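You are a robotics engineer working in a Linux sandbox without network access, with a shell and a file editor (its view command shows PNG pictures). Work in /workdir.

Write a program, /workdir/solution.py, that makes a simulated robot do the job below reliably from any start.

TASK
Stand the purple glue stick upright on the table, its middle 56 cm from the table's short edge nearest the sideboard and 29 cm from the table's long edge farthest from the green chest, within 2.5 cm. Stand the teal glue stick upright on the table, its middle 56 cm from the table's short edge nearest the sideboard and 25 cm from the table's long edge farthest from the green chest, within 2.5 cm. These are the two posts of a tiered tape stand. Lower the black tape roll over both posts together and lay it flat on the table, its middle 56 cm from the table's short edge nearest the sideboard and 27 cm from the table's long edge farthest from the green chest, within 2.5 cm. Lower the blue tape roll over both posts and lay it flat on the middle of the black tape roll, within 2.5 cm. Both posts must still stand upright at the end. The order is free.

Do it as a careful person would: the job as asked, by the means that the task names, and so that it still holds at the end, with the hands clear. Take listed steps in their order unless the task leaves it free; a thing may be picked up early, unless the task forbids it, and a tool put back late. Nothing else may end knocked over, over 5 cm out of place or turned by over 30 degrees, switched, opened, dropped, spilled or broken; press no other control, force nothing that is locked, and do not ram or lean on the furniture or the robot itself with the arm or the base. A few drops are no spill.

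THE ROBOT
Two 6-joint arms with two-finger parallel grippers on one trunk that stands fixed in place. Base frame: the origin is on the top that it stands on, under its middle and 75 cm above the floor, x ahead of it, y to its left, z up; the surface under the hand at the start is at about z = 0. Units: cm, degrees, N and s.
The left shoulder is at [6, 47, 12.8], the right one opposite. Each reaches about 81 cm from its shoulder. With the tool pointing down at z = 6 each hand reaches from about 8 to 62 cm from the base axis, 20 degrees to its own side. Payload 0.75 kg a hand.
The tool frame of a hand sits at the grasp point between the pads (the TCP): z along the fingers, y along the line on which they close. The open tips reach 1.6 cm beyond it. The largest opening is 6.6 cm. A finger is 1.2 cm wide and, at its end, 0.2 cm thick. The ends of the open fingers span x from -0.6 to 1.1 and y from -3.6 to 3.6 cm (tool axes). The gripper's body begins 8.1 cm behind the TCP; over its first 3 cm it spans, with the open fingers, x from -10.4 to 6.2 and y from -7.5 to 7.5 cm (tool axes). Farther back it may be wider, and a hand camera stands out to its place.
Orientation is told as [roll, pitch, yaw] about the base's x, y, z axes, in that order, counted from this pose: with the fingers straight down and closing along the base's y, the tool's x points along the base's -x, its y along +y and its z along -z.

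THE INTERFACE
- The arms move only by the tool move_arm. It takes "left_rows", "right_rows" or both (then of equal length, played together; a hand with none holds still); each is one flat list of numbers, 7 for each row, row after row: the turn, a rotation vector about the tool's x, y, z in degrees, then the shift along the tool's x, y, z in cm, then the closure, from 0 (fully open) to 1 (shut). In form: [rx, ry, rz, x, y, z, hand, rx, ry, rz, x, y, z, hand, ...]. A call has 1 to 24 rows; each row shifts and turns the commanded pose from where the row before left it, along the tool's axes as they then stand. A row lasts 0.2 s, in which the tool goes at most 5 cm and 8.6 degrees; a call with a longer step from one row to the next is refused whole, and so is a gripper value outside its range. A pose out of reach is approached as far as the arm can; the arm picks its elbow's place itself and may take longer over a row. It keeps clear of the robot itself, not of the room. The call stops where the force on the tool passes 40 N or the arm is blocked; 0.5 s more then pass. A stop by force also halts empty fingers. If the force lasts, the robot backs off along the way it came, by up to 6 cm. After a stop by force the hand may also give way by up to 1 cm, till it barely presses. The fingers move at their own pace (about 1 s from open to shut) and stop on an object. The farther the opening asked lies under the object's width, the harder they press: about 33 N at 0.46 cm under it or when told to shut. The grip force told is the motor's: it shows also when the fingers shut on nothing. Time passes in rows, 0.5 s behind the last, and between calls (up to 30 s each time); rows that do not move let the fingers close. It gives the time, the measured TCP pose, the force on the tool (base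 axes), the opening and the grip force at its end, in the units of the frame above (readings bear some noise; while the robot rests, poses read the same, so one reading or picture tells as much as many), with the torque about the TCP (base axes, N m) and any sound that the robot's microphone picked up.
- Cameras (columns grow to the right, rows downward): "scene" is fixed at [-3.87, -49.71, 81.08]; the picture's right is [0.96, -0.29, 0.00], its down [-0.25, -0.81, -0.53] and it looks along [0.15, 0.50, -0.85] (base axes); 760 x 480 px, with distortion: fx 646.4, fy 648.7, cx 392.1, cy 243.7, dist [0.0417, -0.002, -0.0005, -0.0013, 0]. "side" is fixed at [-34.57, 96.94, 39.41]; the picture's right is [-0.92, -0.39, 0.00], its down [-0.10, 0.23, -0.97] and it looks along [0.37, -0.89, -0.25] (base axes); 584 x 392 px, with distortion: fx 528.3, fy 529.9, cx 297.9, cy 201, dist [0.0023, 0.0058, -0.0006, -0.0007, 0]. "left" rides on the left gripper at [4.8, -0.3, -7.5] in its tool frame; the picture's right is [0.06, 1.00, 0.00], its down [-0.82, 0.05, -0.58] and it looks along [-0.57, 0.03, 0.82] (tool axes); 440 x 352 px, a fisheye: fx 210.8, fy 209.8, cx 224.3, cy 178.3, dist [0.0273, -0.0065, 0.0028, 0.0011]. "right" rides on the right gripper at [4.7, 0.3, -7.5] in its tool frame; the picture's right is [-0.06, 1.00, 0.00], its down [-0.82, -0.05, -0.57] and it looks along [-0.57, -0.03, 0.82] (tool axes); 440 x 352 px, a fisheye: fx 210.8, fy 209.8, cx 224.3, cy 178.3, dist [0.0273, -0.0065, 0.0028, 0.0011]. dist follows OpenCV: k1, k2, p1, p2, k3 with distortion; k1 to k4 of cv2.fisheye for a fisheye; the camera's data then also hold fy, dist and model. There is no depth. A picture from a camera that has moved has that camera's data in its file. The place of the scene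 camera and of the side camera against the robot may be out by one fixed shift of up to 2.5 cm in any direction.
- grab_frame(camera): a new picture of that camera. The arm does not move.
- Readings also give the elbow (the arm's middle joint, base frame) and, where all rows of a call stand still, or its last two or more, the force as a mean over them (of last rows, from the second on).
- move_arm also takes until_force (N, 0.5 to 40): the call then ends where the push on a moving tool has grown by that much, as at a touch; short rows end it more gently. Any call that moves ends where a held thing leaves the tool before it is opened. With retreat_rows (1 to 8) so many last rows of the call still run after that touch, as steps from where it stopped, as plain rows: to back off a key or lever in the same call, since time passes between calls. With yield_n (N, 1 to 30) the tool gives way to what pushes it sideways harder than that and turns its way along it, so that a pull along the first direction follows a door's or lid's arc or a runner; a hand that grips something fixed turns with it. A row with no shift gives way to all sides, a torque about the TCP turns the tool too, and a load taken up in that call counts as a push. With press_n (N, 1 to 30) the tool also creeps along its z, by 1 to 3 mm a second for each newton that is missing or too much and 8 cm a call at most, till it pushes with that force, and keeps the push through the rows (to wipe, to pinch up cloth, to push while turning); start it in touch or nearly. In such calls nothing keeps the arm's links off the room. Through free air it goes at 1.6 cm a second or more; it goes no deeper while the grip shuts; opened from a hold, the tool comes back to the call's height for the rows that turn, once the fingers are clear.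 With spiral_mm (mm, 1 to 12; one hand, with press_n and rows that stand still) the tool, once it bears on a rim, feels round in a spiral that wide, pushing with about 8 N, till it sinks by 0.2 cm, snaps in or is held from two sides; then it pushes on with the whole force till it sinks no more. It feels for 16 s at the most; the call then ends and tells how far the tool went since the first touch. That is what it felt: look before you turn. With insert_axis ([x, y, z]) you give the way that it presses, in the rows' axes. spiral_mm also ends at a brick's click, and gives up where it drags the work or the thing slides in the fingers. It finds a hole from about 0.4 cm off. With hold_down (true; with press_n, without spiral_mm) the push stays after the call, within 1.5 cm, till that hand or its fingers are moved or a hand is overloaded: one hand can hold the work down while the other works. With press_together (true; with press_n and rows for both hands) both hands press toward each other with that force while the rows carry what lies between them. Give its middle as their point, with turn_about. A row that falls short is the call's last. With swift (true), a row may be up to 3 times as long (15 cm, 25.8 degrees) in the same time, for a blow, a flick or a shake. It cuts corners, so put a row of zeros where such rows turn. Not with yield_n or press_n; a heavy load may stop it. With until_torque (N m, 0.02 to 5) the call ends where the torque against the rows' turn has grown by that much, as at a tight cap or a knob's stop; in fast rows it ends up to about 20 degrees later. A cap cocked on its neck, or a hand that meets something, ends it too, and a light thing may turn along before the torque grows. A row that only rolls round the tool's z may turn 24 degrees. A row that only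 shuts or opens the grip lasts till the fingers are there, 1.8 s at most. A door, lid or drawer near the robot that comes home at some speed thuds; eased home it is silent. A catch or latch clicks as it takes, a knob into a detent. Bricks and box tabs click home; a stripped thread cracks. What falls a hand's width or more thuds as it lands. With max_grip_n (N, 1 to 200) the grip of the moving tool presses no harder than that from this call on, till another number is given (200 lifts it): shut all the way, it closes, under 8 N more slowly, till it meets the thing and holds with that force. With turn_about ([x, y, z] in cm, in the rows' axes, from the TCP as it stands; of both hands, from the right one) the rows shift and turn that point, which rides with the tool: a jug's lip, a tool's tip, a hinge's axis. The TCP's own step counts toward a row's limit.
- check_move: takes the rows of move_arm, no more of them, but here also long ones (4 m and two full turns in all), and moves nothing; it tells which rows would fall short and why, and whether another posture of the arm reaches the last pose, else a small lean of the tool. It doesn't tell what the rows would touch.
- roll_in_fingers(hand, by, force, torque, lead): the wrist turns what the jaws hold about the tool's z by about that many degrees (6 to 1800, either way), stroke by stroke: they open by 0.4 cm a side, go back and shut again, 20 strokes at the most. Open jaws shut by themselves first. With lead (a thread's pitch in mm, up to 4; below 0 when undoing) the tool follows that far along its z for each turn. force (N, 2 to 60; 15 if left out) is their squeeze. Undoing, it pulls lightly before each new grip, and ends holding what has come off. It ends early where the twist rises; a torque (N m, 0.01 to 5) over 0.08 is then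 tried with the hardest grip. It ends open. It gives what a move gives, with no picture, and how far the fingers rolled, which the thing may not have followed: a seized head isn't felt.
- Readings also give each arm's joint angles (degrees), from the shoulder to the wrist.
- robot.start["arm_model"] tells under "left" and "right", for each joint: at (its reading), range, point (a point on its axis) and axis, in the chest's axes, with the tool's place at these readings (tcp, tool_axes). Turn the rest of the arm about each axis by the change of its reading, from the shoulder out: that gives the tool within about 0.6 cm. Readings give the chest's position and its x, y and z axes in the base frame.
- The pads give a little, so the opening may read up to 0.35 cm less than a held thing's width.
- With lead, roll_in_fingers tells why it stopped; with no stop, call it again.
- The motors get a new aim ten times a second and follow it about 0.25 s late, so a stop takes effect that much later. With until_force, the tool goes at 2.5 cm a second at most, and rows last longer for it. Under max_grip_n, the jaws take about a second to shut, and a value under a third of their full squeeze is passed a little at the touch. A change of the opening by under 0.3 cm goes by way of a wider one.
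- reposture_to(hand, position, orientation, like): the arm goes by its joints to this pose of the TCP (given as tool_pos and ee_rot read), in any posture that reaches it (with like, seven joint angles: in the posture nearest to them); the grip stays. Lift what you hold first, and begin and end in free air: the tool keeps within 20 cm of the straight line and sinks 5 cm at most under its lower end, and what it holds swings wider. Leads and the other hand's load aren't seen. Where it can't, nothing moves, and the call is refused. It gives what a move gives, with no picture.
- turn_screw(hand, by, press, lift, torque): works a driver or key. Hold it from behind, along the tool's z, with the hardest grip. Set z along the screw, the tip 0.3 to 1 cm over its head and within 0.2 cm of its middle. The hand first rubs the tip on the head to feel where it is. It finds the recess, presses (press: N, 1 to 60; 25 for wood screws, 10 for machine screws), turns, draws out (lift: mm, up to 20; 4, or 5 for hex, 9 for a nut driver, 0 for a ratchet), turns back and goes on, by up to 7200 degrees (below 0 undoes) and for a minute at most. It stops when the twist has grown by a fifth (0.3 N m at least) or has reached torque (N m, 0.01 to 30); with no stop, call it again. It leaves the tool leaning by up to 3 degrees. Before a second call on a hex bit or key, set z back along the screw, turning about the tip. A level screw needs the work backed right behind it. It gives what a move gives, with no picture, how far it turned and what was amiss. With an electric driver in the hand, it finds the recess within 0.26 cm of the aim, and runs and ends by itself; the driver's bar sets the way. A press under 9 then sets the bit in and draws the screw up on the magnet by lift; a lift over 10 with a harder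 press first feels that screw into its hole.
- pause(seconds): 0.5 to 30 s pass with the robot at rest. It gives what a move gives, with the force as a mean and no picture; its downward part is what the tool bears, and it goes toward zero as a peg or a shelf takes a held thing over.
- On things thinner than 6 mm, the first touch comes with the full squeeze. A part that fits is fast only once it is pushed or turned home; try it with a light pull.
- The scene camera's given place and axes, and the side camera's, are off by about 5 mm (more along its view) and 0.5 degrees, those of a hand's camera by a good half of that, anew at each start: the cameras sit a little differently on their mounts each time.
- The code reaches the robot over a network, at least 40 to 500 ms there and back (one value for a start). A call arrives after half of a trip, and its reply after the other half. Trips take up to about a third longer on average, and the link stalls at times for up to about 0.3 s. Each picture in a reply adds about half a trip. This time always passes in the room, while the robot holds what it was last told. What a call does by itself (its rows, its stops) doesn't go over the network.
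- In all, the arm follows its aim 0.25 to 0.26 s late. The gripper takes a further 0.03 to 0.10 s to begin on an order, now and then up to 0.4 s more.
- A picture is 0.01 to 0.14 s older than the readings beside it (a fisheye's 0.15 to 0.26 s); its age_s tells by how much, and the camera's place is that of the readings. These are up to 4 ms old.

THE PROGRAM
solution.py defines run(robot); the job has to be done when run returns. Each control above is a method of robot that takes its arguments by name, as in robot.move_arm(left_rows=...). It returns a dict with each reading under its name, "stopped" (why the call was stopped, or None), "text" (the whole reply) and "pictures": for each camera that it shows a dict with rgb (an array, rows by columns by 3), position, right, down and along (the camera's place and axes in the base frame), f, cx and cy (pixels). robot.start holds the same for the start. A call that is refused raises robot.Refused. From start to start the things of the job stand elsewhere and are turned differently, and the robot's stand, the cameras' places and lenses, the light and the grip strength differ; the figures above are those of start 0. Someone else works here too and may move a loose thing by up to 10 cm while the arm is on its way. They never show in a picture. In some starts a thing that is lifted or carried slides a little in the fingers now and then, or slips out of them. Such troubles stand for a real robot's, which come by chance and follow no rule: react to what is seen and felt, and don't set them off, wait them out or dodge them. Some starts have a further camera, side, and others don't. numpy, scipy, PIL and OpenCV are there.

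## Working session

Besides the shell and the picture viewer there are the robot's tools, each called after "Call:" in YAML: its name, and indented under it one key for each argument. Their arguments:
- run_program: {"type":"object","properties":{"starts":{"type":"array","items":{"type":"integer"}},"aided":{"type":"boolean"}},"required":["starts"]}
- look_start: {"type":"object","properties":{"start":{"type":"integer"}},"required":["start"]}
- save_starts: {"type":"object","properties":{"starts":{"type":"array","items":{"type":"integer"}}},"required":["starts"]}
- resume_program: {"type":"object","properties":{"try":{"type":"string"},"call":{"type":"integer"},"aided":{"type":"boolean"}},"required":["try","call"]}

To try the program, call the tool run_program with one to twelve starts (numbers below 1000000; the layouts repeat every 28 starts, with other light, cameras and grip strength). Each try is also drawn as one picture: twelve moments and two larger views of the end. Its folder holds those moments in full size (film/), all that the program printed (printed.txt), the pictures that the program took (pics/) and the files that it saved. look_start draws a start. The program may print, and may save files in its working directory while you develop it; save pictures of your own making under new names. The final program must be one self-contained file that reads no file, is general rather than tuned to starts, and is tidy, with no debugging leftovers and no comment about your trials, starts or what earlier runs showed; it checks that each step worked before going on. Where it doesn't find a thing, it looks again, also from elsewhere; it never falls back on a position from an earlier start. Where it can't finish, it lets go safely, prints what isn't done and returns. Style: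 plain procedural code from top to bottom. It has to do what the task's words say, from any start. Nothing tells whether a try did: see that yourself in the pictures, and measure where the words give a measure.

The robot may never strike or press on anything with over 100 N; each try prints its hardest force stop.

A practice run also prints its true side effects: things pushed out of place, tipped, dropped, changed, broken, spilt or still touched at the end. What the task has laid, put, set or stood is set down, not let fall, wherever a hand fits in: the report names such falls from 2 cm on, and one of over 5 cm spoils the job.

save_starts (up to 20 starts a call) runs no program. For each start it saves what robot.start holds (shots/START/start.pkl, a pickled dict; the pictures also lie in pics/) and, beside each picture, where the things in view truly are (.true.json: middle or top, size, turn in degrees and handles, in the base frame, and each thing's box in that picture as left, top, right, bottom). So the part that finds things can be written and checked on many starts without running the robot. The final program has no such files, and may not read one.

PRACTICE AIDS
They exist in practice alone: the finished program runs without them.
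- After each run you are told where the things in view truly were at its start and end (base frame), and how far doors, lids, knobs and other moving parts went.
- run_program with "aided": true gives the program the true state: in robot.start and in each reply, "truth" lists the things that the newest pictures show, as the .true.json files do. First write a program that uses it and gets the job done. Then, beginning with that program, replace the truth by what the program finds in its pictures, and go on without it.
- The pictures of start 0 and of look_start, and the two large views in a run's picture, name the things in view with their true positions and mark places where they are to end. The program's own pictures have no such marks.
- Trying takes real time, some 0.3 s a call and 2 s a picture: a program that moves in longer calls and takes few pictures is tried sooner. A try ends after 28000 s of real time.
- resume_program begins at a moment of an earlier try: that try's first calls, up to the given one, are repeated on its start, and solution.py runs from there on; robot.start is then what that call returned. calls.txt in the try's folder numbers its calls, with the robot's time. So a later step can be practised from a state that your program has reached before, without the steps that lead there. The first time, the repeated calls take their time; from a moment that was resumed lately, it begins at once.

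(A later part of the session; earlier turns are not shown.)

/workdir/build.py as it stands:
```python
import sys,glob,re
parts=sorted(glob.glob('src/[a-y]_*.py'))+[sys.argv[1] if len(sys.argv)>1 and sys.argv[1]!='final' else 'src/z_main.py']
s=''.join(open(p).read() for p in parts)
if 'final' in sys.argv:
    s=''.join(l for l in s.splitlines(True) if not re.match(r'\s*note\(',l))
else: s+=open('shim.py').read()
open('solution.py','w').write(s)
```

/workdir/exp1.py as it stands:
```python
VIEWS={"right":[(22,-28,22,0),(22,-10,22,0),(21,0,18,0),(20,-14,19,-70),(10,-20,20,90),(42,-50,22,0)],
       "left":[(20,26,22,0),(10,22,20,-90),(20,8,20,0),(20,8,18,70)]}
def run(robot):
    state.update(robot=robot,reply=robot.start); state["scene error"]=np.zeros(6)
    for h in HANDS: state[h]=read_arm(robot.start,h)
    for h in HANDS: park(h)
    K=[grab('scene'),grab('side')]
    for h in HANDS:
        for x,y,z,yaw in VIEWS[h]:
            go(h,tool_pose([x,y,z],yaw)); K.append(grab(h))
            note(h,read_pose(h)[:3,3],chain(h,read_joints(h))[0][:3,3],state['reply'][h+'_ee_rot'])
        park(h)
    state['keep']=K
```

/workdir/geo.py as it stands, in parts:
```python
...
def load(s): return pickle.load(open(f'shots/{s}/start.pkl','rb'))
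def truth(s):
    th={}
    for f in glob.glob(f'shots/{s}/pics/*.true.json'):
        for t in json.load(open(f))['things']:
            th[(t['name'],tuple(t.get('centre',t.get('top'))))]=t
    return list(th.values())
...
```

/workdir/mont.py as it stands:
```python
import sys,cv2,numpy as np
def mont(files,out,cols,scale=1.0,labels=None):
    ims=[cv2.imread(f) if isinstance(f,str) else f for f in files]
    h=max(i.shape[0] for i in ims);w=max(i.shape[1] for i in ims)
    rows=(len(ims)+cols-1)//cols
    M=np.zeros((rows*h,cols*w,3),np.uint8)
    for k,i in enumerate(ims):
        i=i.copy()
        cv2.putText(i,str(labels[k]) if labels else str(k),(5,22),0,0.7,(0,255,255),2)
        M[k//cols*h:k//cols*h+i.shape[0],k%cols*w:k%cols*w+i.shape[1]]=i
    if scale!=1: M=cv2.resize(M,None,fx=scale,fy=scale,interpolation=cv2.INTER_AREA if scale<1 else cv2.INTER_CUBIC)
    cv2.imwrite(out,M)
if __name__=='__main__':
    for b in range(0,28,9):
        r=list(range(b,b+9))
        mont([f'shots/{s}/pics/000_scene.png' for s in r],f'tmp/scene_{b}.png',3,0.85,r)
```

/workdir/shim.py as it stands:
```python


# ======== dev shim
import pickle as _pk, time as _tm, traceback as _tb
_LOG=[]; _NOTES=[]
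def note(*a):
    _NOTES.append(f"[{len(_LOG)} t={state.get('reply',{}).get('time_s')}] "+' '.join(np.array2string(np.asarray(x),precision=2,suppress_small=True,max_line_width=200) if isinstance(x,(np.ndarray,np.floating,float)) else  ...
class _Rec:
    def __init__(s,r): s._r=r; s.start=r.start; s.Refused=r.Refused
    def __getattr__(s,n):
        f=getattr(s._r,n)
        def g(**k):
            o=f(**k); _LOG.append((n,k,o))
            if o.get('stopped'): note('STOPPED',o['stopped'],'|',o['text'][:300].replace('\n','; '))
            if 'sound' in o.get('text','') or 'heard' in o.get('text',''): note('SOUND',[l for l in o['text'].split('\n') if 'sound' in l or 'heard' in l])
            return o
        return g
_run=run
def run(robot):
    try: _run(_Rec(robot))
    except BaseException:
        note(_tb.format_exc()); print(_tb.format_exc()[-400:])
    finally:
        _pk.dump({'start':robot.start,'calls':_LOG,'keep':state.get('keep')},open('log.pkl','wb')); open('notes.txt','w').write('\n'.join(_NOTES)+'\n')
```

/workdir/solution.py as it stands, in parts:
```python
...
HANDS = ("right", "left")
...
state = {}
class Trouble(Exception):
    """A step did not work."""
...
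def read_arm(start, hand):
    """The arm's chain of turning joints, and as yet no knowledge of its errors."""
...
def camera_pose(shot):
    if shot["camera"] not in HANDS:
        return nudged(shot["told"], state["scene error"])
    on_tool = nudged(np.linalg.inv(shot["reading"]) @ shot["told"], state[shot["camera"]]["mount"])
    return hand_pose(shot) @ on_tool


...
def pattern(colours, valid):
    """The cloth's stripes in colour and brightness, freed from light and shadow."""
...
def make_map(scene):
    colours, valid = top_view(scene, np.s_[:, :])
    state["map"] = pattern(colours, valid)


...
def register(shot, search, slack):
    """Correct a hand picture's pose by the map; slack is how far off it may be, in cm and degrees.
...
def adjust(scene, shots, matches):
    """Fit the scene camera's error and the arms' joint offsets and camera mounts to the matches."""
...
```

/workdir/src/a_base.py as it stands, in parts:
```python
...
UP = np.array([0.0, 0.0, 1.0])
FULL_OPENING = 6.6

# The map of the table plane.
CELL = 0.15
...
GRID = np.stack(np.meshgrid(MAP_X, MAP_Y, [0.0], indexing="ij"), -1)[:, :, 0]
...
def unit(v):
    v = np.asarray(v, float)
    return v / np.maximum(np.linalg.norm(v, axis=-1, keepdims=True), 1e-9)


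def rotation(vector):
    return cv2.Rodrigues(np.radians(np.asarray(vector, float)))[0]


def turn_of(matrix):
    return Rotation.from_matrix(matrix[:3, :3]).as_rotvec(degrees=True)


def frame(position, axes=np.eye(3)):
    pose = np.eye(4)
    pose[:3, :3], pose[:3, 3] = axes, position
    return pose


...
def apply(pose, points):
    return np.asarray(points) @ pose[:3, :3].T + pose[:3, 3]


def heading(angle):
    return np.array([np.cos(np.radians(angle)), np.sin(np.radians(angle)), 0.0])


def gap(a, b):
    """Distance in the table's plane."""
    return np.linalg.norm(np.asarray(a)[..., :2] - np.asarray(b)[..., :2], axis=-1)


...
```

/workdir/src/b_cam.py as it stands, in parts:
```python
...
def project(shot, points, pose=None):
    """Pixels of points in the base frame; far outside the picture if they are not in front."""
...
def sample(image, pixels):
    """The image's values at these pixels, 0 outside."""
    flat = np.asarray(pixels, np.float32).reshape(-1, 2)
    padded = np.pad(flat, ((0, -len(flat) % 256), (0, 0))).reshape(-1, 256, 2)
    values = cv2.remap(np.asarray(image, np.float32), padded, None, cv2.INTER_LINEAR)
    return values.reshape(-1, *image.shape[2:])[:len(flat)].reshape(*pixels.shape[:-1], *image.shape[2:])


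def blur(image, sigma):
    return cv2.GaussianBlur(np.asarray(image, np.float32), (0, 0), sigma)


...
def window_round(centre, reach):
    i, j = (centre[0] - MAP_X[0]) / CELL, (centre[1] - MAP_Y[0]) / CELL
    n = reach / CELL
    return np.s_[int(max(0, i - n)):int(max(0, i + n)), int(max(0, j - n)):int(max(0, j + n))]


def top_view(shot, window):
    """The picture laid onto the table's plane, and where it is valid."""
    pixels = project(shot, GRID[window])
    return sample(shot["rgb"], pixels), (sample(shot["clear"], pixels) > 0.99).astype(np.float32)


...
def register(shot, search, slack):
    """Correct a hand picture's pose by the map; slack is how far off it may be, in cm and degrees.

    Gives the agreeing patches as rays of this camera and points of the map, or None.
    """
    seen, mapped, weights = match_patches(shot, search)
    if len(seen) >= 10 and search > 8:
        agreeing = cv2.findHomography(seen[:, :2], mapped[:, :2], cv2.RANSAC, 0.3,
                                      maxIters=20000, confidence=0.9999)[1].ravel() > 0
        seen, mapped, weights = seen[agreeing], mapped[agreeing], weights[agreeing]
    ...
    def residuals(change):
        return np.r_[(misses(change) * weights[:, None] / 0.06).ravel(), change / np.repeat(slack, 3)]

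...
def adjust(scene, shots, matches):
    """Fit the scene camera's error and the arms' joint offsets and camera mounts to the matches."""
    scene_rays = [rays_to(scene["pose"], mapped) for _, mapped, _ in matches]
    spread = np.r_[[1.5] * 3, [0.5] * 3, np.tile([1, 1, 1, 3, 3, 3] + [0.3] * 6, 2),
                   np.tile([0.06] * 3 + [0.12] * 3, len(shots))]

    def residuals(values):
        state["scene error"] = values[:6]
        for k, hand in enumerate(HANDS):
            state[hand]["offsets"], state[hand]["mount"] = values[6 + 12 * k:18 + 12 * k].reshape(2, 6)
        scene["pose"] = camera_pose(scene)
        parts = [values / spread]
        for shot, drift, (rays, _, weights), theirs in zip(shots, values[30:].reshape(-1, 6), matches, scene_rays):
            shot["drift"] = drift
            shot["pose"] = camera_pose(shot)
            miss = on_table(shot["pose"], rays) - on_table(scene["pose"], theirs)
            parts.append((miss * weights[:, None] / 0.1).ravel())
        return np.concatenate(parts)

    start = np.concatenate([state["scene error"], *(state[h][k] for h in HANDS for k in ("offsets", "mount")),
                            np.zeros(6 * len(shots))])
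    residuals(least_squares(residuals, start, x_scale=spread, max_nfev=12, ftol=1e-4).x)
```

```bash
cd /workdir
cat > src/c_calib.py <<'E'
def calibrate(scene, shots):
    """Bring the scene camera and both arms into agreement; gives the pictures that matched."""
    for search, slack in ((40, (2.0, 4.0)), (8, (0.5, 1.0)), (4, (0.2, 0.4))):
        make_map(scene)
        matches = [register(shot, search, slack) for shot in shots]
        matched = [(shot, match) for shot, match in zip(shots, matches) if match is not None]
        if search > 8:
            matched = without_misfits(matched)
        note("calibrate", search, [0 if m is None else len(m[0]) for m in matches], len(matched))
        if any(sum(shot["camera"] == hand for shot, _ in matched) < 2 for hand in HANDS):
            raise Trouble("the hand pictures don't match the scene picture")
        for shot in shots:
            shot["drift"] = np.zeros(6)
        adjust(scene, *zip(*matched))
        for shot in shots:
            shot["pose"] = camera_pose(shot)
    make_map(scene)
    return [shot for shot, _ in matched]


def without_misfits(matched):
    """Drop pictures that have locked onto the wrong repeat of the cloth's pattern."""
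    kept = []
    for hand in HANDS:
        own = [(shot, match) for shot, match in matched if shot["camera"] == hand]
        drifts = np.array([shot["drift"] for shot, _ in own]).reshape(-1, 6)
        apart = np.linalg.norm(drifts[:, None, :2] - drifts[None, :, :2], axis=-1)
        if own:
            votes = (apart < 1.8) @ [len(match[0]) for _, match in own]
            kept += [pair for pair, distance in zip(own, apart[votes.argmax()]) if distance < 1.8]
    return kept


E
cat > dev.py <<'E'
import glob,pickle,numpy as np,cv2,json,time
np.set_printoptions(precision=2,suppress=True,linewidth=200)
from mont import mont
VERB=[True]
def note(*a):
    if VERB[0]: print(*a)
exec(''.join(open(p).read() for p in sorted(glob.glob('src/[a-y]_*.py'))))
def init(start):
    state.clear();state.update(reply=start); state["scene error"]=np.zeros(6)
    for h in HANDS: state[h]=read_arm(start,h)
E
cat > t4.py <<'E'
from dev import *
import geo,cal
for s in (1,9,14,16,32,3):
    L=pickle.load(open(f'runs/006_start{s}/log.pkl','rb'));K=L['keep'];init(L['start'])
    t0=time.time();ok=calibrate(K[0],K[2:])
    _,v,_,_=cal.fit(geo.load(s)['pictures']['scene'],json.load(open(f'shots/{s}/pics/000_scene.true.json'))['things'],2,.5)
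    print(s,f'{time.time()-t0:.1f}s scene',state['scene error'],'ref',v)
    for h in HANDS: print('  ',h,state[h]['offsets'],state[h]['mount'])
    print('   drift rms',np.sqrt(np.mean([k['drift']**2 for k in ok],0)))
    pickle.dump((dict(state),K),open(f'tmp/cal{s}.pkl','wb'))
E
python3 t4.py; head -3 runs/006_start1/notes.txt
```

```text
calibrate 40 [127, 113, 111, 115, 117, 32, 68, 54, 82, 95] 9
calibrate 8 [154, 165, 169, 163, 153, 30, 117, 113, 144, 141] 10
calibrate 4 [156, 170, 171, 165, 155, 55, 121, 117, 148, 146] 10
1 15.2s scene [-1.23  0.24  1.48 -0.47  0.57 -0.4 ] ref [-0.88  0.29  0.92 -0.27  0.24 -0.06]
   right [ 0.5  -0.27 -2.35 -1.86  3.73  0.83] [ 0.29  0.04  1.07 -0.2  -0.03 -0.  ]
   left [ 0.03 -0.05 -0.9   1.3   0.04  2.33] [ 0.15  0.01  0.26  0.09  0.02 -0.03]
   drift rms [0.12 0.14 0.07 0.06 0.11 0.5 ]
calibrate 40 [130, 145, 91, 161, 120, 74, 88, 83, 86, 52] 10
calibrate 8 [166, 188, 138, 203, 166, 92, 133, 135, 127, 103] 10
calibrate 4 [167, 193, 140, 207, 167, 93, 136, 136, 128, 103] 10
9 14.1s scene [ 0.19 -0.78  1.49 -0.07 -0.05 -0.07] ref [-0.91 -0.37  1.4  -0.24 -0.11  0.19]
   right [ 0.38  0.08 -1.29 -1.54  0.09  0.9 ] [ 0.59  0.29  0.1   0.21  0.18 -0.01]
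   left [ 1.41  0.71 -1.21 -3.84 -1.59 -1.37] [ 0.19 -0.06  0.19 -0.13  0.06  0.02]
   drift rms [0.05 0.06 0.04 0.06 0.07 0.3 ]
calibrate 40 [76, 87, 79, 135, 77, 79, 59, 68, 75, 52] 10
calibrate 8 [139, 153, 131, 180, 150, 110, 109, 137, 117, 73] 10
calibrate 4 [140, 153, 129, 181, 149, 112, 110, 138, 117, 72] 10
14 14.4s scene [-0.23 -1.16  1.92 -0.08 -0.31 -0.75] ref [ 0.56 -0.4   1.39 -0.14  0.06 -0.38]
   right [-1.5  -0.67 -1.92  3.86  3.04  2.9 ] [ 0.13 -0.38  1.08 -0.02 -0.26  0.07]
   left [ 0.77 -0.47 -0.21 -1.24 -0.75  4.05] [-0.21  0.15  0.14  0.08 -0.08 -0.05]
   drift rms [0.12 0.11 0.07 0.15 0.15 0.51]
calibrate 40 [101, 120, 112, 66, 108, 26, 85, 74, 159, 116] 10
calibrate 8 [154, 196, 206, 138, 148, 35, 138, 139, 206, 161] 10
calibrate 4 [156, 199, 208, 139, 145, 35, 144, 138, 208, 168] 10
16 13.3s scene [ 1.02  0.31  0.56  0.74  0.31 -0.01] ref [ 0.01  0.59  2.18  0.15 -0.1  -0.55]
   right [ 0.29  0.15 -0.12  0.73  0.13 -4.24] [ 0.02 -0.3   0.23 -0.06 -0.52 -0.02]
   left [-0.94 -0.18  0.97  1.71  1.02  2.22] [-0.22  0.33  0.28 -0.05 -0.22 -0.05]
   drift rms [0.04 0.03 0.03 0.07 0.05 0.13]
calibrate 40 [145, 156, 99, 150, 97, 46, 82, 80, 109, 83] 10
calibrate 8 [207, 211, 146, 206, 160, 100, 110, 107, 141, 123] 10
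calibrate 4 [205, 212, 147, 206, 160, 101, 115, 110, 144, 123] 10
32 11.9s scene [-0.1   0.15  3.    0.1  -0.16  0.58] ref [ 0.36  1.5   2.97 -0.26 -0.4   0.02]
   right [ 1.95  0.35 -0.51 -4.63 -1.08 -2.37] [ 0.2   0.07  0.09  0.05 -0.05 -0.03]
   left [-1.1   0.05 -0.32  1.76  1.33 -0.69] [-0.02 -0.12  0.03  0.13 -0.23  0.02]
   drift rms [0.02 0.02 0.03 0.05 0.05 0.09]
calibrate 40 [107, 115, 86, 118, 111, 37, 64, 87, 92, 94] 10
calibrate 8 [132, 146, 134, 168, 150, 56, 100, 119, 144, 125] 10
calibrate 4 [138, 147, 133, 169, 152, 56, 105, 121, 146, 127] 10
3 13.5s scene [ 0.24 -0.91  1.89 -0.08  0.19  0.16] ref [-0.48 -0.28  1.56 -0.15 -0.14 -0.08]
   right [ 0.34  0.04 -0.48 -0.65 -0.32  0.08] [-0.12 -0.08  0.45  0.01 -0.04  0.  ]
   left [ 0.24  0.53 -0.64 -1.59  0.04 -1.27] [-0.08  0.33  0.06 -0.09 -0.19 -0.02]
   drift rms [0.05 0.05 0.04 0.08 0.04 0.44]
[6 t=8.2] right [ 21.79 -28.22  22.78] [ 21.77 -28.22  22.77] [0.2, -1.1, -0.1]
[8 t=10.4] right [ 22.08 -10.23  21.13] [ 22.02 -10.21  21.12] [-0.9, 0.0, -0.2]
[10 t=11.9] right [21.11  0.04 18.1 ] [21.09  0.07 18.11] [0.1, -0.1, 0.0]
```

```bash
cd /workdir; cat > t5.py <<'E'
from dev import *
ims=[]
for s in (1,9,14,3):
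    st,K=pickle.load(open(f'tmp/cal{s}.pkl','rb'));state.update(st)
    print(s)
    for k in K[2:]: print('  ',k['camera'],k['joints'],k['drift'])
    for k in (K[6],K[7]):
        c,v=top_view(k,np.s_[::2,:600:2])
        ims.append((c*v[...,None]).astype(np.uint8)[::-1,::-1,::-1].copy())
mont(ims,'tmp/a.png',4,1.3)
E
python3 t5.py
```

```text
1
   right [ 50.5 -22.1 112.3  -0.7  89.   50.6] [ 0.27 -0.22  0.17 -0.02 -0.25 -0.29]
   right [66.6  8.7 82.2 -0.3 90.  66.7] [-0.04 -0.12 -0.02  0.02 -0.01 -0.04]
   right [72.2 28.1 58.8  0.  92.9 72.1] [-0.   -0.14  0.03 -0.05 -0.02 -0.07]
   right [ 67.4   2.2  95.9   0.2  83.  136.7] [ 0.06  0.24 -0.15  0.13  0.15  0.81]
   right [ 81.9 -16.6 112.6  -0.4  83.2  -6.9] [-0.19  0.06 -0.    0.05  0.1  -0.94]
   right [-4.9  0.5 91.6  0.9 88.5 -6.2] [-0.1   0.14 -0.06  0.06  0.1   0.53]
   left [ 56.8 -20.8 112.2  -0.8  88.5  56.5] [ 0.09  0.15 -0.    0.1  -0.05  0.43]
   left [ 81.1 -19.3 115.3  -0.7  84.   -8.3] [-0.06 -0.04 -0.02 -0.05  0.1   0.33]
   left [70.8 10.9 82.1  0.3 87.5 69.6] [-0.09  0.   -0.02  0.01  0.08 -0.42]
   left [ 70.2  11.3  84.    0.1  84.2 140.1] [ 0.06 -0.07  0.03 -0.04 -0.04 -0.34]
9
   right [ 51.  -21.9 112.6  -0.8  88.7  50.9] [ 0.11 -0.11  0.08  0.   -0.14 -0.25]
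   right [66.3  8.1 82.5 -0.3 89.9 66.4] [-0.06 -0.06 -0.01 -0.02  0.03  0.  ]
   right [72.1 29.5 57.1  0.  94.  72. ] [ 0.06  0.04 -0.04 -0.05 -0.02  0.05]
   right [ 67.7   1.4  96.5   0.2  82.8 137.1] [-0.01  0.09  0.01  0.09  0.07  0.32]
   right [ 81.7 -16.1 112.1  -0.3  83.3  -7.1] [-0.05  0.   -0.04  0.03 -0.03 -0.33]
   right [-5.3  1.  91.7  1.1 88.  -6.4] [-0.05  0.07  0.    0.11  0.07  0.21]
   left [ 57.3 -21.5 112.6  -0.9  88.7  57.6] [-0.    0.05  0.04  0.03 -0.08  0.35]
   left [ 80.9 -19.5 115.4  -0.7  83.8  -9. ] [ 0.   -0.04 -0.08 -0.02  0.08  0.39]
   left [70.6 10.9 82.2  0.2 87.4 69.6] [-0.03 -0.02  0.04  0.07  0.03 -0.4 ]
   left [ 70.   11.2  84.3   0.3  84.4 140.3] [ 0.02 -0.03 -0.   -0.02 -0.   -0.34]
14
   right [ 51.6 -22.3 112.7  -0.8  88.6  51.7] [ 0.26 -0.15  0.14  0.02 -0.32 -0.46]
   right [66.6  8.5 82.3 -0.5 89.6 66.6] [-0.02 -0.11 -0.06 -0.03  0.06 -0.15]
   right [72.3 28.4 58.5  0.  93.2 72.1] [-0.06 -0.16 -0.01 -0.24 -0.04 -0.01]
   right [ 67.1   2.1  96.4   0.4  83.1 136.4] [ 0.07  0.18 -0.04  0.3   0.09  0.55]
   right [ 82.2 -15.8 111.6  -0.5  83.4  -6.7] [-0.16  0.04  0.04  0.15  0.23 -0.56]
   right [-5.4  0.4 91.8  1.1 88.5 -6.4] [-0.09  0.11 -0.11  0.01  0.12  0.61]
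   left [ 56.9 -21.  112.2  -1.   88.   57.1] [ 0.09  0.1   0.04  0.12 -0.07  0.42]
   left [ 80.8 -19.9 115.7  -0.4  84.7  -8.9] [-0.04 -0.    0.05 -0.16  0.07  0.66]
   left [70.8 10.9 82.4  0.  87.2 69.9] [-0.11 -0.01 -0.05  0.04  0.16 -0.84]
   left [ 70.2  11.3  83.4   0.2  84.8 140. ] [ 0.05  0.   -0.04 -0.07 -0.1  -0.23]
3
   right [ 49.4 -21.  112.2   0.   88.4  49.3] [ 0.09 -0.02  0.08 -0.01 -0.06 -0.19]
   right [66.6  8.6 82.  -0.2 90.1 66.7] [-0.01 -0.1   0.01 -0.03 -0.02 -0.04]
   right [72.1 28.4 58.6 -0.2 93.2 72. ] [-0.01 -0.07  0.   -0.09 -0.05  0.02]
   right [ 67.6   2.1  96.1  -0.1  83.  137. ] [ 0.03  0.08 -0.09  0.13  0.01  0.3 ]
   right [ 82.1 -16.2 112.3  -0.3  83.3  -6.7] [-0.08  0.02 -0.03 -0.06 -0.05 -0.32]
   right [-5.1  0.6 91.1  1.1 88.7 -6.2] [-0.02  0.04  0.    0.15 -0.07  0.23]
   left [ 56.8 -21.1 112.5  -0.6  88.4  56.6] [ 0.05  0.04  0.    0.01 -0.01  0.42]
   left [ 81.  -19.5 115.5  -0.6  84.1  -8.4] [-0.01 -0.01  0.04 -0.08 -0.02  0.81]
   left [70.8 11.1 81.9  0.  87.5 69.6] [-0.06  0.02 -0.03 -0.    0.06 -0.7 ]
   left [ 70.5  11.3  84.3  -0.2  84.3 140.5] [ 0.03 -0.01 -0.02  0.04 -0.01 -0.54]
```

View /workdir/tmp/a.png

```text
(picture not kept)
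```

```bash
cd /workdir; sed -i 's/np.tile(\[0.06\] \* 3 + \[0.12\] \* 3, len(shots))/np.tile([0.12, 0.12, 0.06, 0.15, 0.15, 0.8], len(shots))/' src/b_cam.py
python3 - <<'E'
import re
s=open('/workdir/src/b_cam.py').read()
s=s.replace("change / np.repeat(slack, 3)]","change / (slack * PLAY)]")
s=s.replace("slack is how far off it may be, in cm and degrees.","slack is how far off it may be, in units of PLAY.")
s=s.replace("np.tile([0.12, 0.12, 0.06, 0.15, 0.15, 0.8], len(shots))","np.tile(PLAY, len(shots))")
open('/workdir/src/b_cam.py','w').write(s)
s=open('/workdir/src/a_base.py').read()
s=s.replace("FULL_OPENING = 6.6\n","FULL_OPENING = 6.6\nPLAY = np.array([0.12, 0.12, 0.08, 0.2, 0.2, 0.8])  # what the joints' play leaves open of a hand's pose\n")
open('/workdir/src/a_base.py','w').write(s)
s=open('/workdir/src/c_calib.py').read()
s=s.replace("((40, (2.0, 4.0)), (8, (0.5, 1.0)), (4, (0.2, 0.4)))","((40, 20), (8, 4), (4, 2))")
s+='''def balance_colours(shots):
    """Per camera, the gains that make the cloth look grey on the whole."""
    for camera in {shot["camera"] for shot in shots}:
        means = []
        for shot in shots:
            if shot["camera"] == camera:
                colours, valid = top_view(shot, window_round([15, -5], 22))
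                means.append(blur(colours, 12)[blur(valid, 12) > 0.98])
        means = np.concatenate(means) + 1
        state["gains", camera] = 1 / np.median(3 * means / means.sum(1, keepdims=True), axis=0)


def edge_points(shot, across):
    """Points where the cloth gives way to the yellower floor, going along -x (across 0) or -y (1)."""
    colours, valid = top_view(shot, np.s_[:, :])
    colours = colours * state["gains", shot["camera"]]
    blueness = colours[..., 2] / (colours.sum(2) + 3)
    valid = valid * (gap(GRID, shot["pose"][:3, 3]) < 1.2 * shot["pose"][2, 3])
    blueness, valid, grid = (np.moveaxis(a, across, 1) for a in (blueness, valid, GRID))
    points, band = [], 12
    for i in range(0, len(valid) - 16, 16):
        profile, seen = blueness[i:i + 16].mean(0), valid[i:i + 16].min(0)
        step = np.convolve(profile, np.repeat([1, -1], band) / band, "same")
        step *= np.convolve(seen, np.ones(2 * band + 8), "same") > 2 * band + 7.5
        if step.max() > 0.05:
            first = np.argmax(step > 0.05)
            j = first + np.argmax(step[first:first + 2 * band])
            points.append((grid[i + 8, j, :2] + grid[i + 7, j - 1, :2]) / 2)
    return points


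def find_corner(shots):
    """The table's frame: at the corner of the long edge behind the robot and the short edge on its right."""
    edges = [np.reshape([point for shot in shots for point in edge_points(shot, across)], (-1, 2))
             for across in (0, 1)]
    edges = [points[points[:, across] < limit] for across, (points, limit) in enumerate(zip(edges, (0, -45)))]
    if min(len(points) for points in edges) < 4:
        return None
    best = (0, None)
    for angle in np.arange(-8, 8, 0.1):
        axes, support, corner = rotation(angle * UP), [], np.zeros(3)
        for across, points in enumerate(edges):
            distances = points @ axes[:2, across]
            votes = np.exp(-((distances[:, None] - distances) / 0.25) ** 2)
            weights = votes[votes.sum(1).argmax()]
            support.append(weights.sum())
            corner += axes[:, across] * np.average(distances, weights=weights)
        if min(support) > 3 and sum(support) > best[0]:
            best = (sum(support), frame(corner, axes))
    note("corner", [len(e) for e in edges], best[0])
    return best[1]


'''
open('/workdir/src/c_calib.py','w').write(s)
E
cat > src/d_things.py <<'E'
# ---------------------------------------------------------------- finding the things

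# A thing's pose has its origin in the middle of its bottom and its z along its axis.
THINGS = {"purple": {"title": "purple glue stick", "radius": 1.25, "height": 9.7},
          "teal": {"title": "teal glue stick", "radius": 1.25, "height": 9.7},
          "black": {"title": "black tape roll", "radius": 5.75, "height": 4.8},
          "blue": {"title": "blue tape roll", "radius": 5.6, "height": 2.5}}
STICKS, ROLLS = ("purple", "teal"), ("black", "blue")
CAP_BEGINS = 5.8
HOLE_RADIUS, CORE_RADIUS = 3.8, 4.1


def ramp(values, low, high):
    return np.clip((values - low) / (high - low), 0, 1)


def colour_map(shot, name):
    """How much each pixel looks like this colour, from 0 to 1; "light" is the logarithm of brightness."""
    if "colours" not in shot:
        rgb = blur(shot["rgb"], 0.6) * state["gains", shot["camera"]].astype(np.float32)
        hue, saturation, value = cv2.split(cv2.cvtColor(rgb / 255, cv2.COLOR_RGB2HSV))

        def tint(middle, width, low, high):
            return ramp(np.abs((hue - middle + 180) % 360 - 180), 1.6 * width, width) * ramp(saturation, low, high)

        light = np.log(rgb.mean(2) + 8)
        usual = np.median(light[shot["clear"] > 0])
        shot["colours"] = {"purple": tint(272, 17, 0.15, 0.3), "teal": tint(174, 14, 0.25, 0.45),
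                           "blue": tint(219, 12, 0.08, 0.2), "black": ramp(saturation, 0.3, 0.15) * ramp(value, 0.8, 0.6),
                           "white": ramp(saturation, 0.4, 0.25) * ramp(light - usual, -0.1, 0.5),
                           "tan": tint(38, 14, 0.05, 0.15), "light": light}
    return shot["colours"][name]


def ring(radius, z, count):
    angles = np.arange(count) * 2 * np.pi / count
    return np.c_[radius * np.cos(angles), radius * np.sin(angles), np.full(count, z)]


def stick_scores(shot, name, feet, axes):
    """How well the picture shows a stick with these feet and axes, and how much of it is in view."""
    across = unit(np.cross(axes, feet - shot["pose"][:3, 3]))

    def pixels(heights, offsets):
        points = [feet + height * axes + offset * across for height in heights for offset in offsets]
        return project(shot, np.stack(points, 1))

    cap, white = colour_map(shot, name), colour_map(shot, "white")
    on_cap, on_body = pixels((6.8, 7.8, 8.8), (-0.7, 0, 0.7)), pixels((0.8, 2, 3.4, 4.8), (-0.6, 0.6))
    coloured = sample(cap, on_cap).mean(1) - sample(cap, pixels((7, 8.6), (-1.9, 1.9))).mean(1)
    covered = np.linalg.norm(on_body - on_cap[:, 1:2], axis=-1) < np.linalg.norm(on_cap[:, :1] - on_cap[:, 2:3], axis=-1)
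    pale = np.where(covered, 0.6, sample(white, on_body)).mean(1) - 0.5 * sample(white, pixels((1.5, 4), (-1.9, 1.9))).mean(1)
    return np.maximum(coloured, 0) * (0.15 + np.maximum(pale, 0)), sample(shot["clear"], on_cap).mean(1)


def roll_scores(shot, name, feet):
    """The same for a roll that lies flat: a band of tape round a paler core."""
    def pixels(radius):
        return project(shot, feet[:, None] + ring(radius, THINGS[name]["height"], 20))

    band, core = pixels(4.9), pixels(3.9)
    light, clear = colour_map(shot, "light"), sample(shot["clear"], band)
    paler = ramp(sample(light, core) - sample(light, pixels(4.6)), 0, 0.3)
    if name == "blue":
        likeness = sample(colour_map(shot, name), band) * (1 - 0.6 * sample(colour_map(shot, name), pixels(3.4)))
    else:
        likeness = sample(colour_map(shot, name), band) * paler * (0.4 + 0.6 * sample(colour_map(shot, "tan"), core))
    return (likeness * clear).sum(1) / np.maximum(clear.sum(1), 12), clear.mean(1)


def search(name, shots, near, reach, level=0.0, lying=False):
    """The most likely pose of a thing resting at this level within reach of a point, and its score."""
    steps = np.arange(-reach, reach + 0.01, 0.35)
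    spots = np.stack(np.meshgrid(steps + near[0], steps + near[1], [level]), -1).reshape(-1, 3)
    spots = spots[(gap(spots, near) <= reach) & (spots[:, 0] > -12) & (spots[:, 0] < 50)]
    if name in STICKS:
        caps = spots + UP * (THINGS[name]["radius"] if lying else 7.8)
        seen = sum(sample(blur(colour_map(shot, name), 2) * shot["clear"], project(shot, caps)) for shot in shots)
        caps = caps[np.argsort(-seen)[:3000]]
        directions = np.array([heading(angle) for angle in range(0, 360, 12)] if lying else [UP])
        axes = np.tile(directions, (len(caps), 1))
        feet = np.repeat(caps, len(directions), 0) - 7.8 * axes
        results = [stick_scores(shot, name, feet, axes) for shot in shots]
    else:
        feet, axes = spots, np.tile(UP, (len(spots), 1))
        results = [roll_scores(shot, name, feet) for shot in shots]
    scores, views = np.moveaxis(np.array(results), 1, 0)
    views = views * (views > 0.6)
    total = (scores * views).sum(0) / np.maximum(views.sum(0), min(len(shots), 2))
    best = total.argmax()
    across = unit(np.cross(axes[best], [0.6, 0.8, 0.0] if axes[best, 2] > 0.5 else UP))
    return frame(feet[best], np.c_[np.cross(across, axes[best]), across, axes[best]]), total[best]


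def outline(shot, pose, rings):
    """Points on the visible outline of a round convex body, in its own frame, and the outline's normals."""
    points = np.concatenate([ring(radius, z, 48) for radius, z in rings])
    pixels = project(shot, apply(pose, points))
    if pixels.min() < -1e3:
        return np.zeros((0, 3)), np.zeros((0, 2))
    hull = cv2.convexHull(pixels.astype(np.float32), returnPoints=False).ravel()
    lengths = np.r_[0, np.cumsum(np.linalg.norm(np.roll(pixels[hull], -1, 0) - pixels[hull], axis=1))]
    places = np.linspace(0, lengths[-1], 60, endpoint=False)
    points = np.stack([np.interp(places, lengths, points[np.r_[hull, hull[0]], k]) for k in range(3)], 1)
    return points, outward_normals(project(shot, apply(pose, points)))


def outward_normals(pixels):
    normals = unit(np.roll(pixels, -1, 0) - np.roll(pixels, 1, 0)) @ [[0, -1], [1, 0]]
    return normals * np.sign(((pixels - pixels.mean(0)) * normals).sum())


def contours(shot, name, pose):
    """A thing's edges: points in its frame, normals in the picture, and the colour behind the normals."""
    radius, height = THINGS[name]["radius"], THINGS[name]["height"]
    if name in ROLLS:
        core, rim = ring(CORE_RADIUS, height, 72), ring(radius, height, 72)
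        return [(core, -outward_normals(project(shot, apply(pose, core))), name),
                (rim, outward_normals(project(shot, apply(pose, rim))), name)]
    cap = [(radius, CAP_BEGINS), (radius, height - 0.55), (radius - 0.12, height - 0.25), (radius - 0.45, height)]
    points, normals = outline(shot, pose, [(radius - 0.05, 0.0)] + cap)
    body = points[:, 2] < CAP_BEGINS - 0.3
    return [(*outline(shot, pose, cap), name), (points[body], normals[body], "white")]


def find_edges(shot, pixels, normals, colour, reach):
    """For each point, how far along its normal the colour ends at a sharp edge, and how plainly."""
    steps = np.arange(-reach - 4, reach + 4.1, 0.5)
    line = pixels[:, None] + steps[None, :, None] * normals[:, None]
    rgb, own = np.sqrt(sample(shot["rgb"], line) + 8), sample(colour_map(shot, colour), line)

    def shift(values, by):
        return values[:, 8 + by:len(steps) - 8 + by]

    sharpness = np.linalg.norm(shift(rgb, 1) + shift(rgb, 2) - shift(rgb, -1) - shift(rgb, -2), axis=-1)
    behind = sum(shift(own, -k) for k in (4, 6, 8)) / 3
    ahead = sum(shift(own, k) for k in (3, 5)) / 2
    even = 1 / (1 + np.linalg.norm(shift(rgb, -4) - shift(rgb, -8), axis=-1))
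    clear = sample(shot["clear"], line)
    strength = sharpness * even * behind * (1 - 0.6 * ahead) * shift(clear, -4) * shift(clear, 4)
    best = strength.argmax(1)
    return steps[8 + best], strength[np.arange(len(best)), best], clear[:, len(steps) // 2] > 0.9


def fit(shots, name, pose, slack, reach=0.7):
    """Refine a pose on the edges in these pictures.

    slack is how far it may move, in its own axes and about its middle. Gives the pose and the share
    of its visible outline that agrees.
    """
    middle = frame([0, 0, THINGS[name]["height"] / 2])
    slack, change = np.asarray(slack, float), np.zeros(6)

    def posed(values):
        return pose @ middle @ frame(values[:3], rotation(values[3:])) @ np.linalg.inv(middle)

    for share in (1, 1, 0.5, 0.3, 0.2):
        found, visible = [], 0
        for shot in shots:
            scale = shot["f"] / np.linalg.norm((posed(change) @ middle)[:3, 3] - shot["pose"][:3, 3])
            span = max(2.5, round(reach * share * scale))
            for points, normals, colour in contours(shot, name, posed(change)):
                if len(points):
                    pixels = project(shot, apply(posed(change), points))
                    offsets, strengths, clear = find_edges(shot, pixels, normals, colour, span)
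                    good = clear & (strengths > 0.25)
                    visible += clear.sum()
                    found.append((shot, points[good], normals[good], (pixels + offsets[:, None] * normals)[good],
                                  np.sqrt(np.minimum(strengths[good] / 1.5, 1)), 0.6 + 0.1 * span))
        if sum(len(part[1]) for part in found) < 12:
            return pose, 0.0

        def misses(values):
            return [((project(shot, apply(posed(values), points)) - edges) * normals).sum(1)
                    for shot, points, normals, edges, _, _ in found]

        def residuals(values):
            parts = [miss * part[4] / part[5] for miss, part in zip(misses(values), found)]
            return np.concatenate([*(np.sign(p) * np.sqrt(np.log1p(p * p)) for p in parts), values / slack])

        change = least_squares(residuals, change, x_scale=np.minimum(slack, 1), max_nfev=15).x
    return posed(change), (np.abs(np.concatenate(misses(change))) < 1.3).sum() / max(visible, 30)


ON_TABLE = [3, 3, 1e-3, 1e-3, 1e-3, 1e-3]


E
cat >> dev.py <<'E'
def draw(shot,name,pose,im=None,z=2):
    if im is None: im=cv2.resize(shot['rgb'][...,::-1].copy(),None,fx=z,fy=z,interpolation=cv2.INTER_CUBIC)
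    for pts,n,c in contours(shot,name,pose):
        for u,v in project(shot,apply(pose,pts)): cv2.circle(im,(int(round((u+.5)*z-.5)),int(round((v+.5)*z-.5))),1,(0,255,255),-1) if u>-100 else 0
    return im
def named(things):
    T={}
    st=[t for t in things if t['name']=='glue stick']
    for t in things:
        if t['name']=='duct tape':T['black']=t
        if t['name']=='masking tape':T['blue']=t
        if t['name']=='work table':T['table']=t
    T['sticks']=st
    return T
E
cat > t4.py <<'E'
from dev import *
import geo,cal,sys
VERB[0]=False
for s in (1,9,14,16,32,3):
    L=pickle.load(open(f'runs/006_start{s}/log.pkl','rb'));K=L['keep'];init(L['start'])
    if 'cal' in sys.argv:
        ok=calibrate(K[0],K[2:]);pickle.dump((dict(state),K),open(f'tmp/cal{s}.pkl','wb'))
    st,K=pickle.load(open(f'tmp/cal{s}.pkl','rb'));state.update(st)
    S=[K[0]]+K[2:];balance_colours(S);t0=time.time()
    C=find_corner(K[2:]);T=named(geo.truth(s));tc=np.array([-10,T['table']['top'][1]-76.2,0])
    print(s,'scene',state['scene error'],'corner err',C[:3,3]-tc,turn_of(C)[2].round(1),f'{time.time()-t0:.1f}s','mounts',state['right']['mount'][:3],state['left']['mount'][:3])
    for n in THINGS:
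        t0=time.time();P,sc=search(n,S,[15,-3],42);t1=time.time()-t0
        P1,sc1=search(n,S[:1],[15,-3],42)
        F,q=fit(S[1:],n,P,ON_TABLE)
        c=min(T['sticks'],key=lambda t:gap(t['centre'],P[:3,3])) if n in STICKS else T[n]
        rel=(np.linalg.inv(C)@F)[:2,3]-(np.array(c['centre'])-tc)[:2]
        each=[fit([k],n,P,ON_TABLE) for k in S]
        print(f'   {n} sc={sc:.2f} scene-only {sc1:.2f} d={gap(P1[:3,3],P[:3,3]):.1f} q={q:.2f} coarse',(P-F)[:2,3],'rel err',rel,f'{t1:.1f}s',' '.join(f'{gap(a[:3,3],F[:3,3]):.2f}/{b:.1f}' for a,b in each if b>0))
E
python3 t4.py cal
```

```text
1 scene [-0.53  0.56  0.88 -0.45  0.61 -0.25] corner err [ 0.42 -0.47  0.  ] 0.2 1.8s mounts [ 0.25 -0.05  0.27] [0.05 0.02 0.11]
   purple sc=0.91 scene-only 0.93 d=0.0 q=0.74 coarse [-0.31  0.18] rel err [-0.59  0.2 ] 0.4s 0.11/0.9 0.12/0.8 0.03/0.6 0.11/0.7 0.13/0.8 0.28/0.9 0.49/0.8
   teal sc=0.77 scene-only 0.82 d=0.8 q=0.67 coarse [-0.12  0.3 ] rel err [-0.47  0.17] 0.1s 0.13/0.8 0.41/0.9 0.16/0.8 0.05/0.8 0.45/0.8 0.27/0.9 0.30/0.8 0.07/0.7 0.08/0.6
   black sc=0.70 scene-only 1.00 d=0.0 q=0.94 coarse [-0.14 -0.08] rel err [-0.57  0.33] 2.6s 0.03/1.0 0.02/1.0 0.01/1.0 0.03/0.9 0.03/0.9 0.02/1.0 0.17/0.9 0.01/1.0
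   blue sc=0.80 scene-only 0.78 d=0.5 q=0.81 coarse [-0.66 -0.22] rel err [-0.46  0.12] 3.2s 0.05/0.6 0.20/0.8 0.03/1.0 0.16/0.2 0.02/1.0 0.02/1.0 0.01/1.0 0.01/1.0
9 scene [ 0.1  -0.68  1.44 -0.07 -0.07 -0.01] corner err [0.82 0.48 0.  ] -0.2 1.3s mounts [ 0.55  0.3  -0.06] [ 0.19 -0.07  0.01]
   purple sc=0.85 scene-only 1.00 d=0.8 q=0.72 coarse [-0.39  0.28] rel err [-0.17 -0.47] 0.3s 0.54/0.9 0.07/0.8 0.12/0.7 0.46/0.8 0.36/0.8
   teal sc=0.84 scene-only 0.96 d=0.8 q=0.66 coarse [-0.27  0.38] rel err [-0.3  -0.49] 0.1s 0.36/0.9 0.25/0.8 0.05/0.7 0.13/0.7 0.03/0.7 0.48/0.8 0.51/0.9 0.24/0.7
   black sc=0.75 scene-only 0.95 d=0.0 q=0.76 coarse [-0.06 -0.02] rel err [-0.4 -0.5] 1.9s 0.05/0.9 0.05/1.0 0.08/0.8 0.02/0.9 0.23/0.6
   blue sc=0.96 scene-only 1.00 d=0.4 q=0.93 coarse [-0.07  0.27] rel err [-0.43 -0.54] 2.3s 0.01/0.9 0.00/0.7 0.04/1.0 0.12/0.8 0.04/1.0 0.01/1.0 0.03/1.0 0.07/1.0
14 scene [-0.34 -0.97  1.86 -0.09 -0.33 -0.68] corner err [0.14 0.61 0.  ] -0.3 1.3s mounts [ 0.11 -0.37  0.3 ] [-0.2   0.15  0.  ]
   purple sc=0.82 scene-only 0.75 d=0.0 q=0.75 coarse [-0.21  0.53] rel err [-0.38 -0.49] 0.3s 0.46/0.8 0.31/0.6 0.01/0.9 0.15/0.9 0.12/0.8 0.19/0.7 0.42/0.9 0.12/0.9
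   teal sc=0.77 scene-only 0.38 d=0.0 q=0.65 coarse [ 0.19 -0.25] rel err [-0.48 -0.39] 0.1s 0.47/0.7 0.15/0.6 0.14/0.8 0.03/0.7 0.36/0.8 0.39/0.8 0.17/0.9 0.13/1.0
   black sc=0.51 scene-only 0.93 d=0.0 q=0.83 coarse [0.16 0.04] rel err [-0.42 -0.35] 2.3s 0.09/0.8 0.08/0.9 0.05/1.0 0.19/0.9 0.04/0.9 0.05/1.0 0.36/0.6
   blue sc=0.78 scene-only 0.98 d=0.4 q=0.69 coarse [-0.31  0.07] rel err [-0.5  -0.47] 2.7s 0.31/0.7 1.62/0.2 0.04/1.0 0.04/1.0
16 scene [ 1.02  0.39  0.47  0.73  0.3  -0.04] corner err [0.92 0.09 0.  ] 0.8 1.6s mounts [-0.   -0.3   0.11] [-0.24  0.32  0.19]
   purple sc=0.88 scene-only 0.85 d=0.4 q=0.72 coarse [0.26 0.01] rel err [-0.53 -0.34] 0.4s 0.12/0.8 0.23/0.8 0.03/0.9 0.15/0.9 0.01/0.9 0.22/0.8 0.44/0.8 0.28/0.8
   teal sc=0.67 scene-only 0.59 d=0.4 q=0.71 coarse [ 0.08 -0.58] rel err [-0.34 -0.37] 0.1s 0.06/0.8 0.18/0.8 0.08/0.8 0.39/0.8 0.30/0.8 0.07/0.7 0.08/0.8
   black sc=0.61 scene-only 0.91 d=0.0 q=0.80 coarse [ 0.06 -0.09] rel err [-0.55 -0.25] 2.3s 0.04/1.0 0.02/0.9 0.01/0.9 0.11/0.7
   blue sc=1.00 scene-only 1.00 d=0.5 q=0.82 coarse [0.11 0.1 ] rel err [-0.32 -0.42] 2.9s 0.04/0.5 0.13/0.4 0.18/0.7 0.08/0.4 0.04/0.8 0.04/1.0 0.12/1.0
32 scene [-0.1   0.01  2.85  0.11 -0.16  0.59] corner err [1.11 0.02 0.  ] 0.6 1.6s mounts [0.2  0.08 0.03] [-0.06 -0.13 -0.01]
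   purple sc=0.97 scene-only 1.15 d=0.7 q=0.68 coarse [-0.14  0.18] rel err [-0.23 -0.59] 0.4s 0.19/0.9 0.26/0.6 0.08/0.7 0.19/0.8 0.10/0.8 0.24/0.6 0.49/0.9 0.11/0.8
   teal sc=0.91 scene-only 1.13 d=0.7 q=0.63 coarse [-0.44  0.03] rel err [-0.15 -0.46] 0.1s 0.18/0.9 0.20/0.8 0.02/0.6 0.04/0.7 0.26/0.6 0.38/0.7 0.35/0.8
   black sc=0.97 scene-only 0.98 d=0.0 q=0.83 coarse [ 0.05 -0.03] rel err [-0.37 -0.38] 2.5s 0.21/1.0 0.04/1.0 0.01/0.8 0.18/0.7
   blue sc=0.90 scene-only 0.85 d=0.0 q=0.82 coarse [0.1  0.12] rel err [-0.29 -0.5 ] 2.9s 0.07/0.7 0.05/0.4 0.08/0.4 0.02/1.0 0.03/0.9 0.07/1.0 0.09/1.0
3 scene [ 0.35 -0.86  1.84 -0.1   0.19  0.16] corner err [1.   0.07 0.  ] 0.3 1.8s mounts [-0.12 -0.08  0.21] [-0.11  0.3  -0.04]
   purple sc=0.84 scene-only 0.74 d=0.0 q=0.72 coarse [-0.09  0.4 ] rel err [-0.37 -0.27] 0.4s 0.33/0.8 0.13/0.8 0.08/0.9 0.19/0.9 0.14/0.7 0.88/1.0
   teal sc=0.72 scene-only 0.72 d=0.5 q=0.74 coarse [-0.33 -0.38] rel err [-0.19 -0.29] 0.1s 0.24/0.9 0.30/0.8 0.09/0.8 0.10/0.8 0.28/0.8 0.03/0.9 0.02/0.7
   black sc=0.65 scene-only 0.99 d=0.0 q=0.82 coarse [0.22 0.03] rel err [-0.4  -0.27] 2.7s 0.06/0.9 0.01/0.9 0.05/0.9 0.10/0.8 0.06/1.0 0.03/0.9 0.38/0.5
   blue sc=0.85 scene-only 0.74 d=0.5 q=0.87 coarse [-0.1  -0.33] rel err [-0.32 -0.27] 3.2s 0.09/0.6 0.02/0.8 0.01/0.9 0.09/0.5 0.03/1.0 0.02/1.0 0.02/1.0 0.03/1.0
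```

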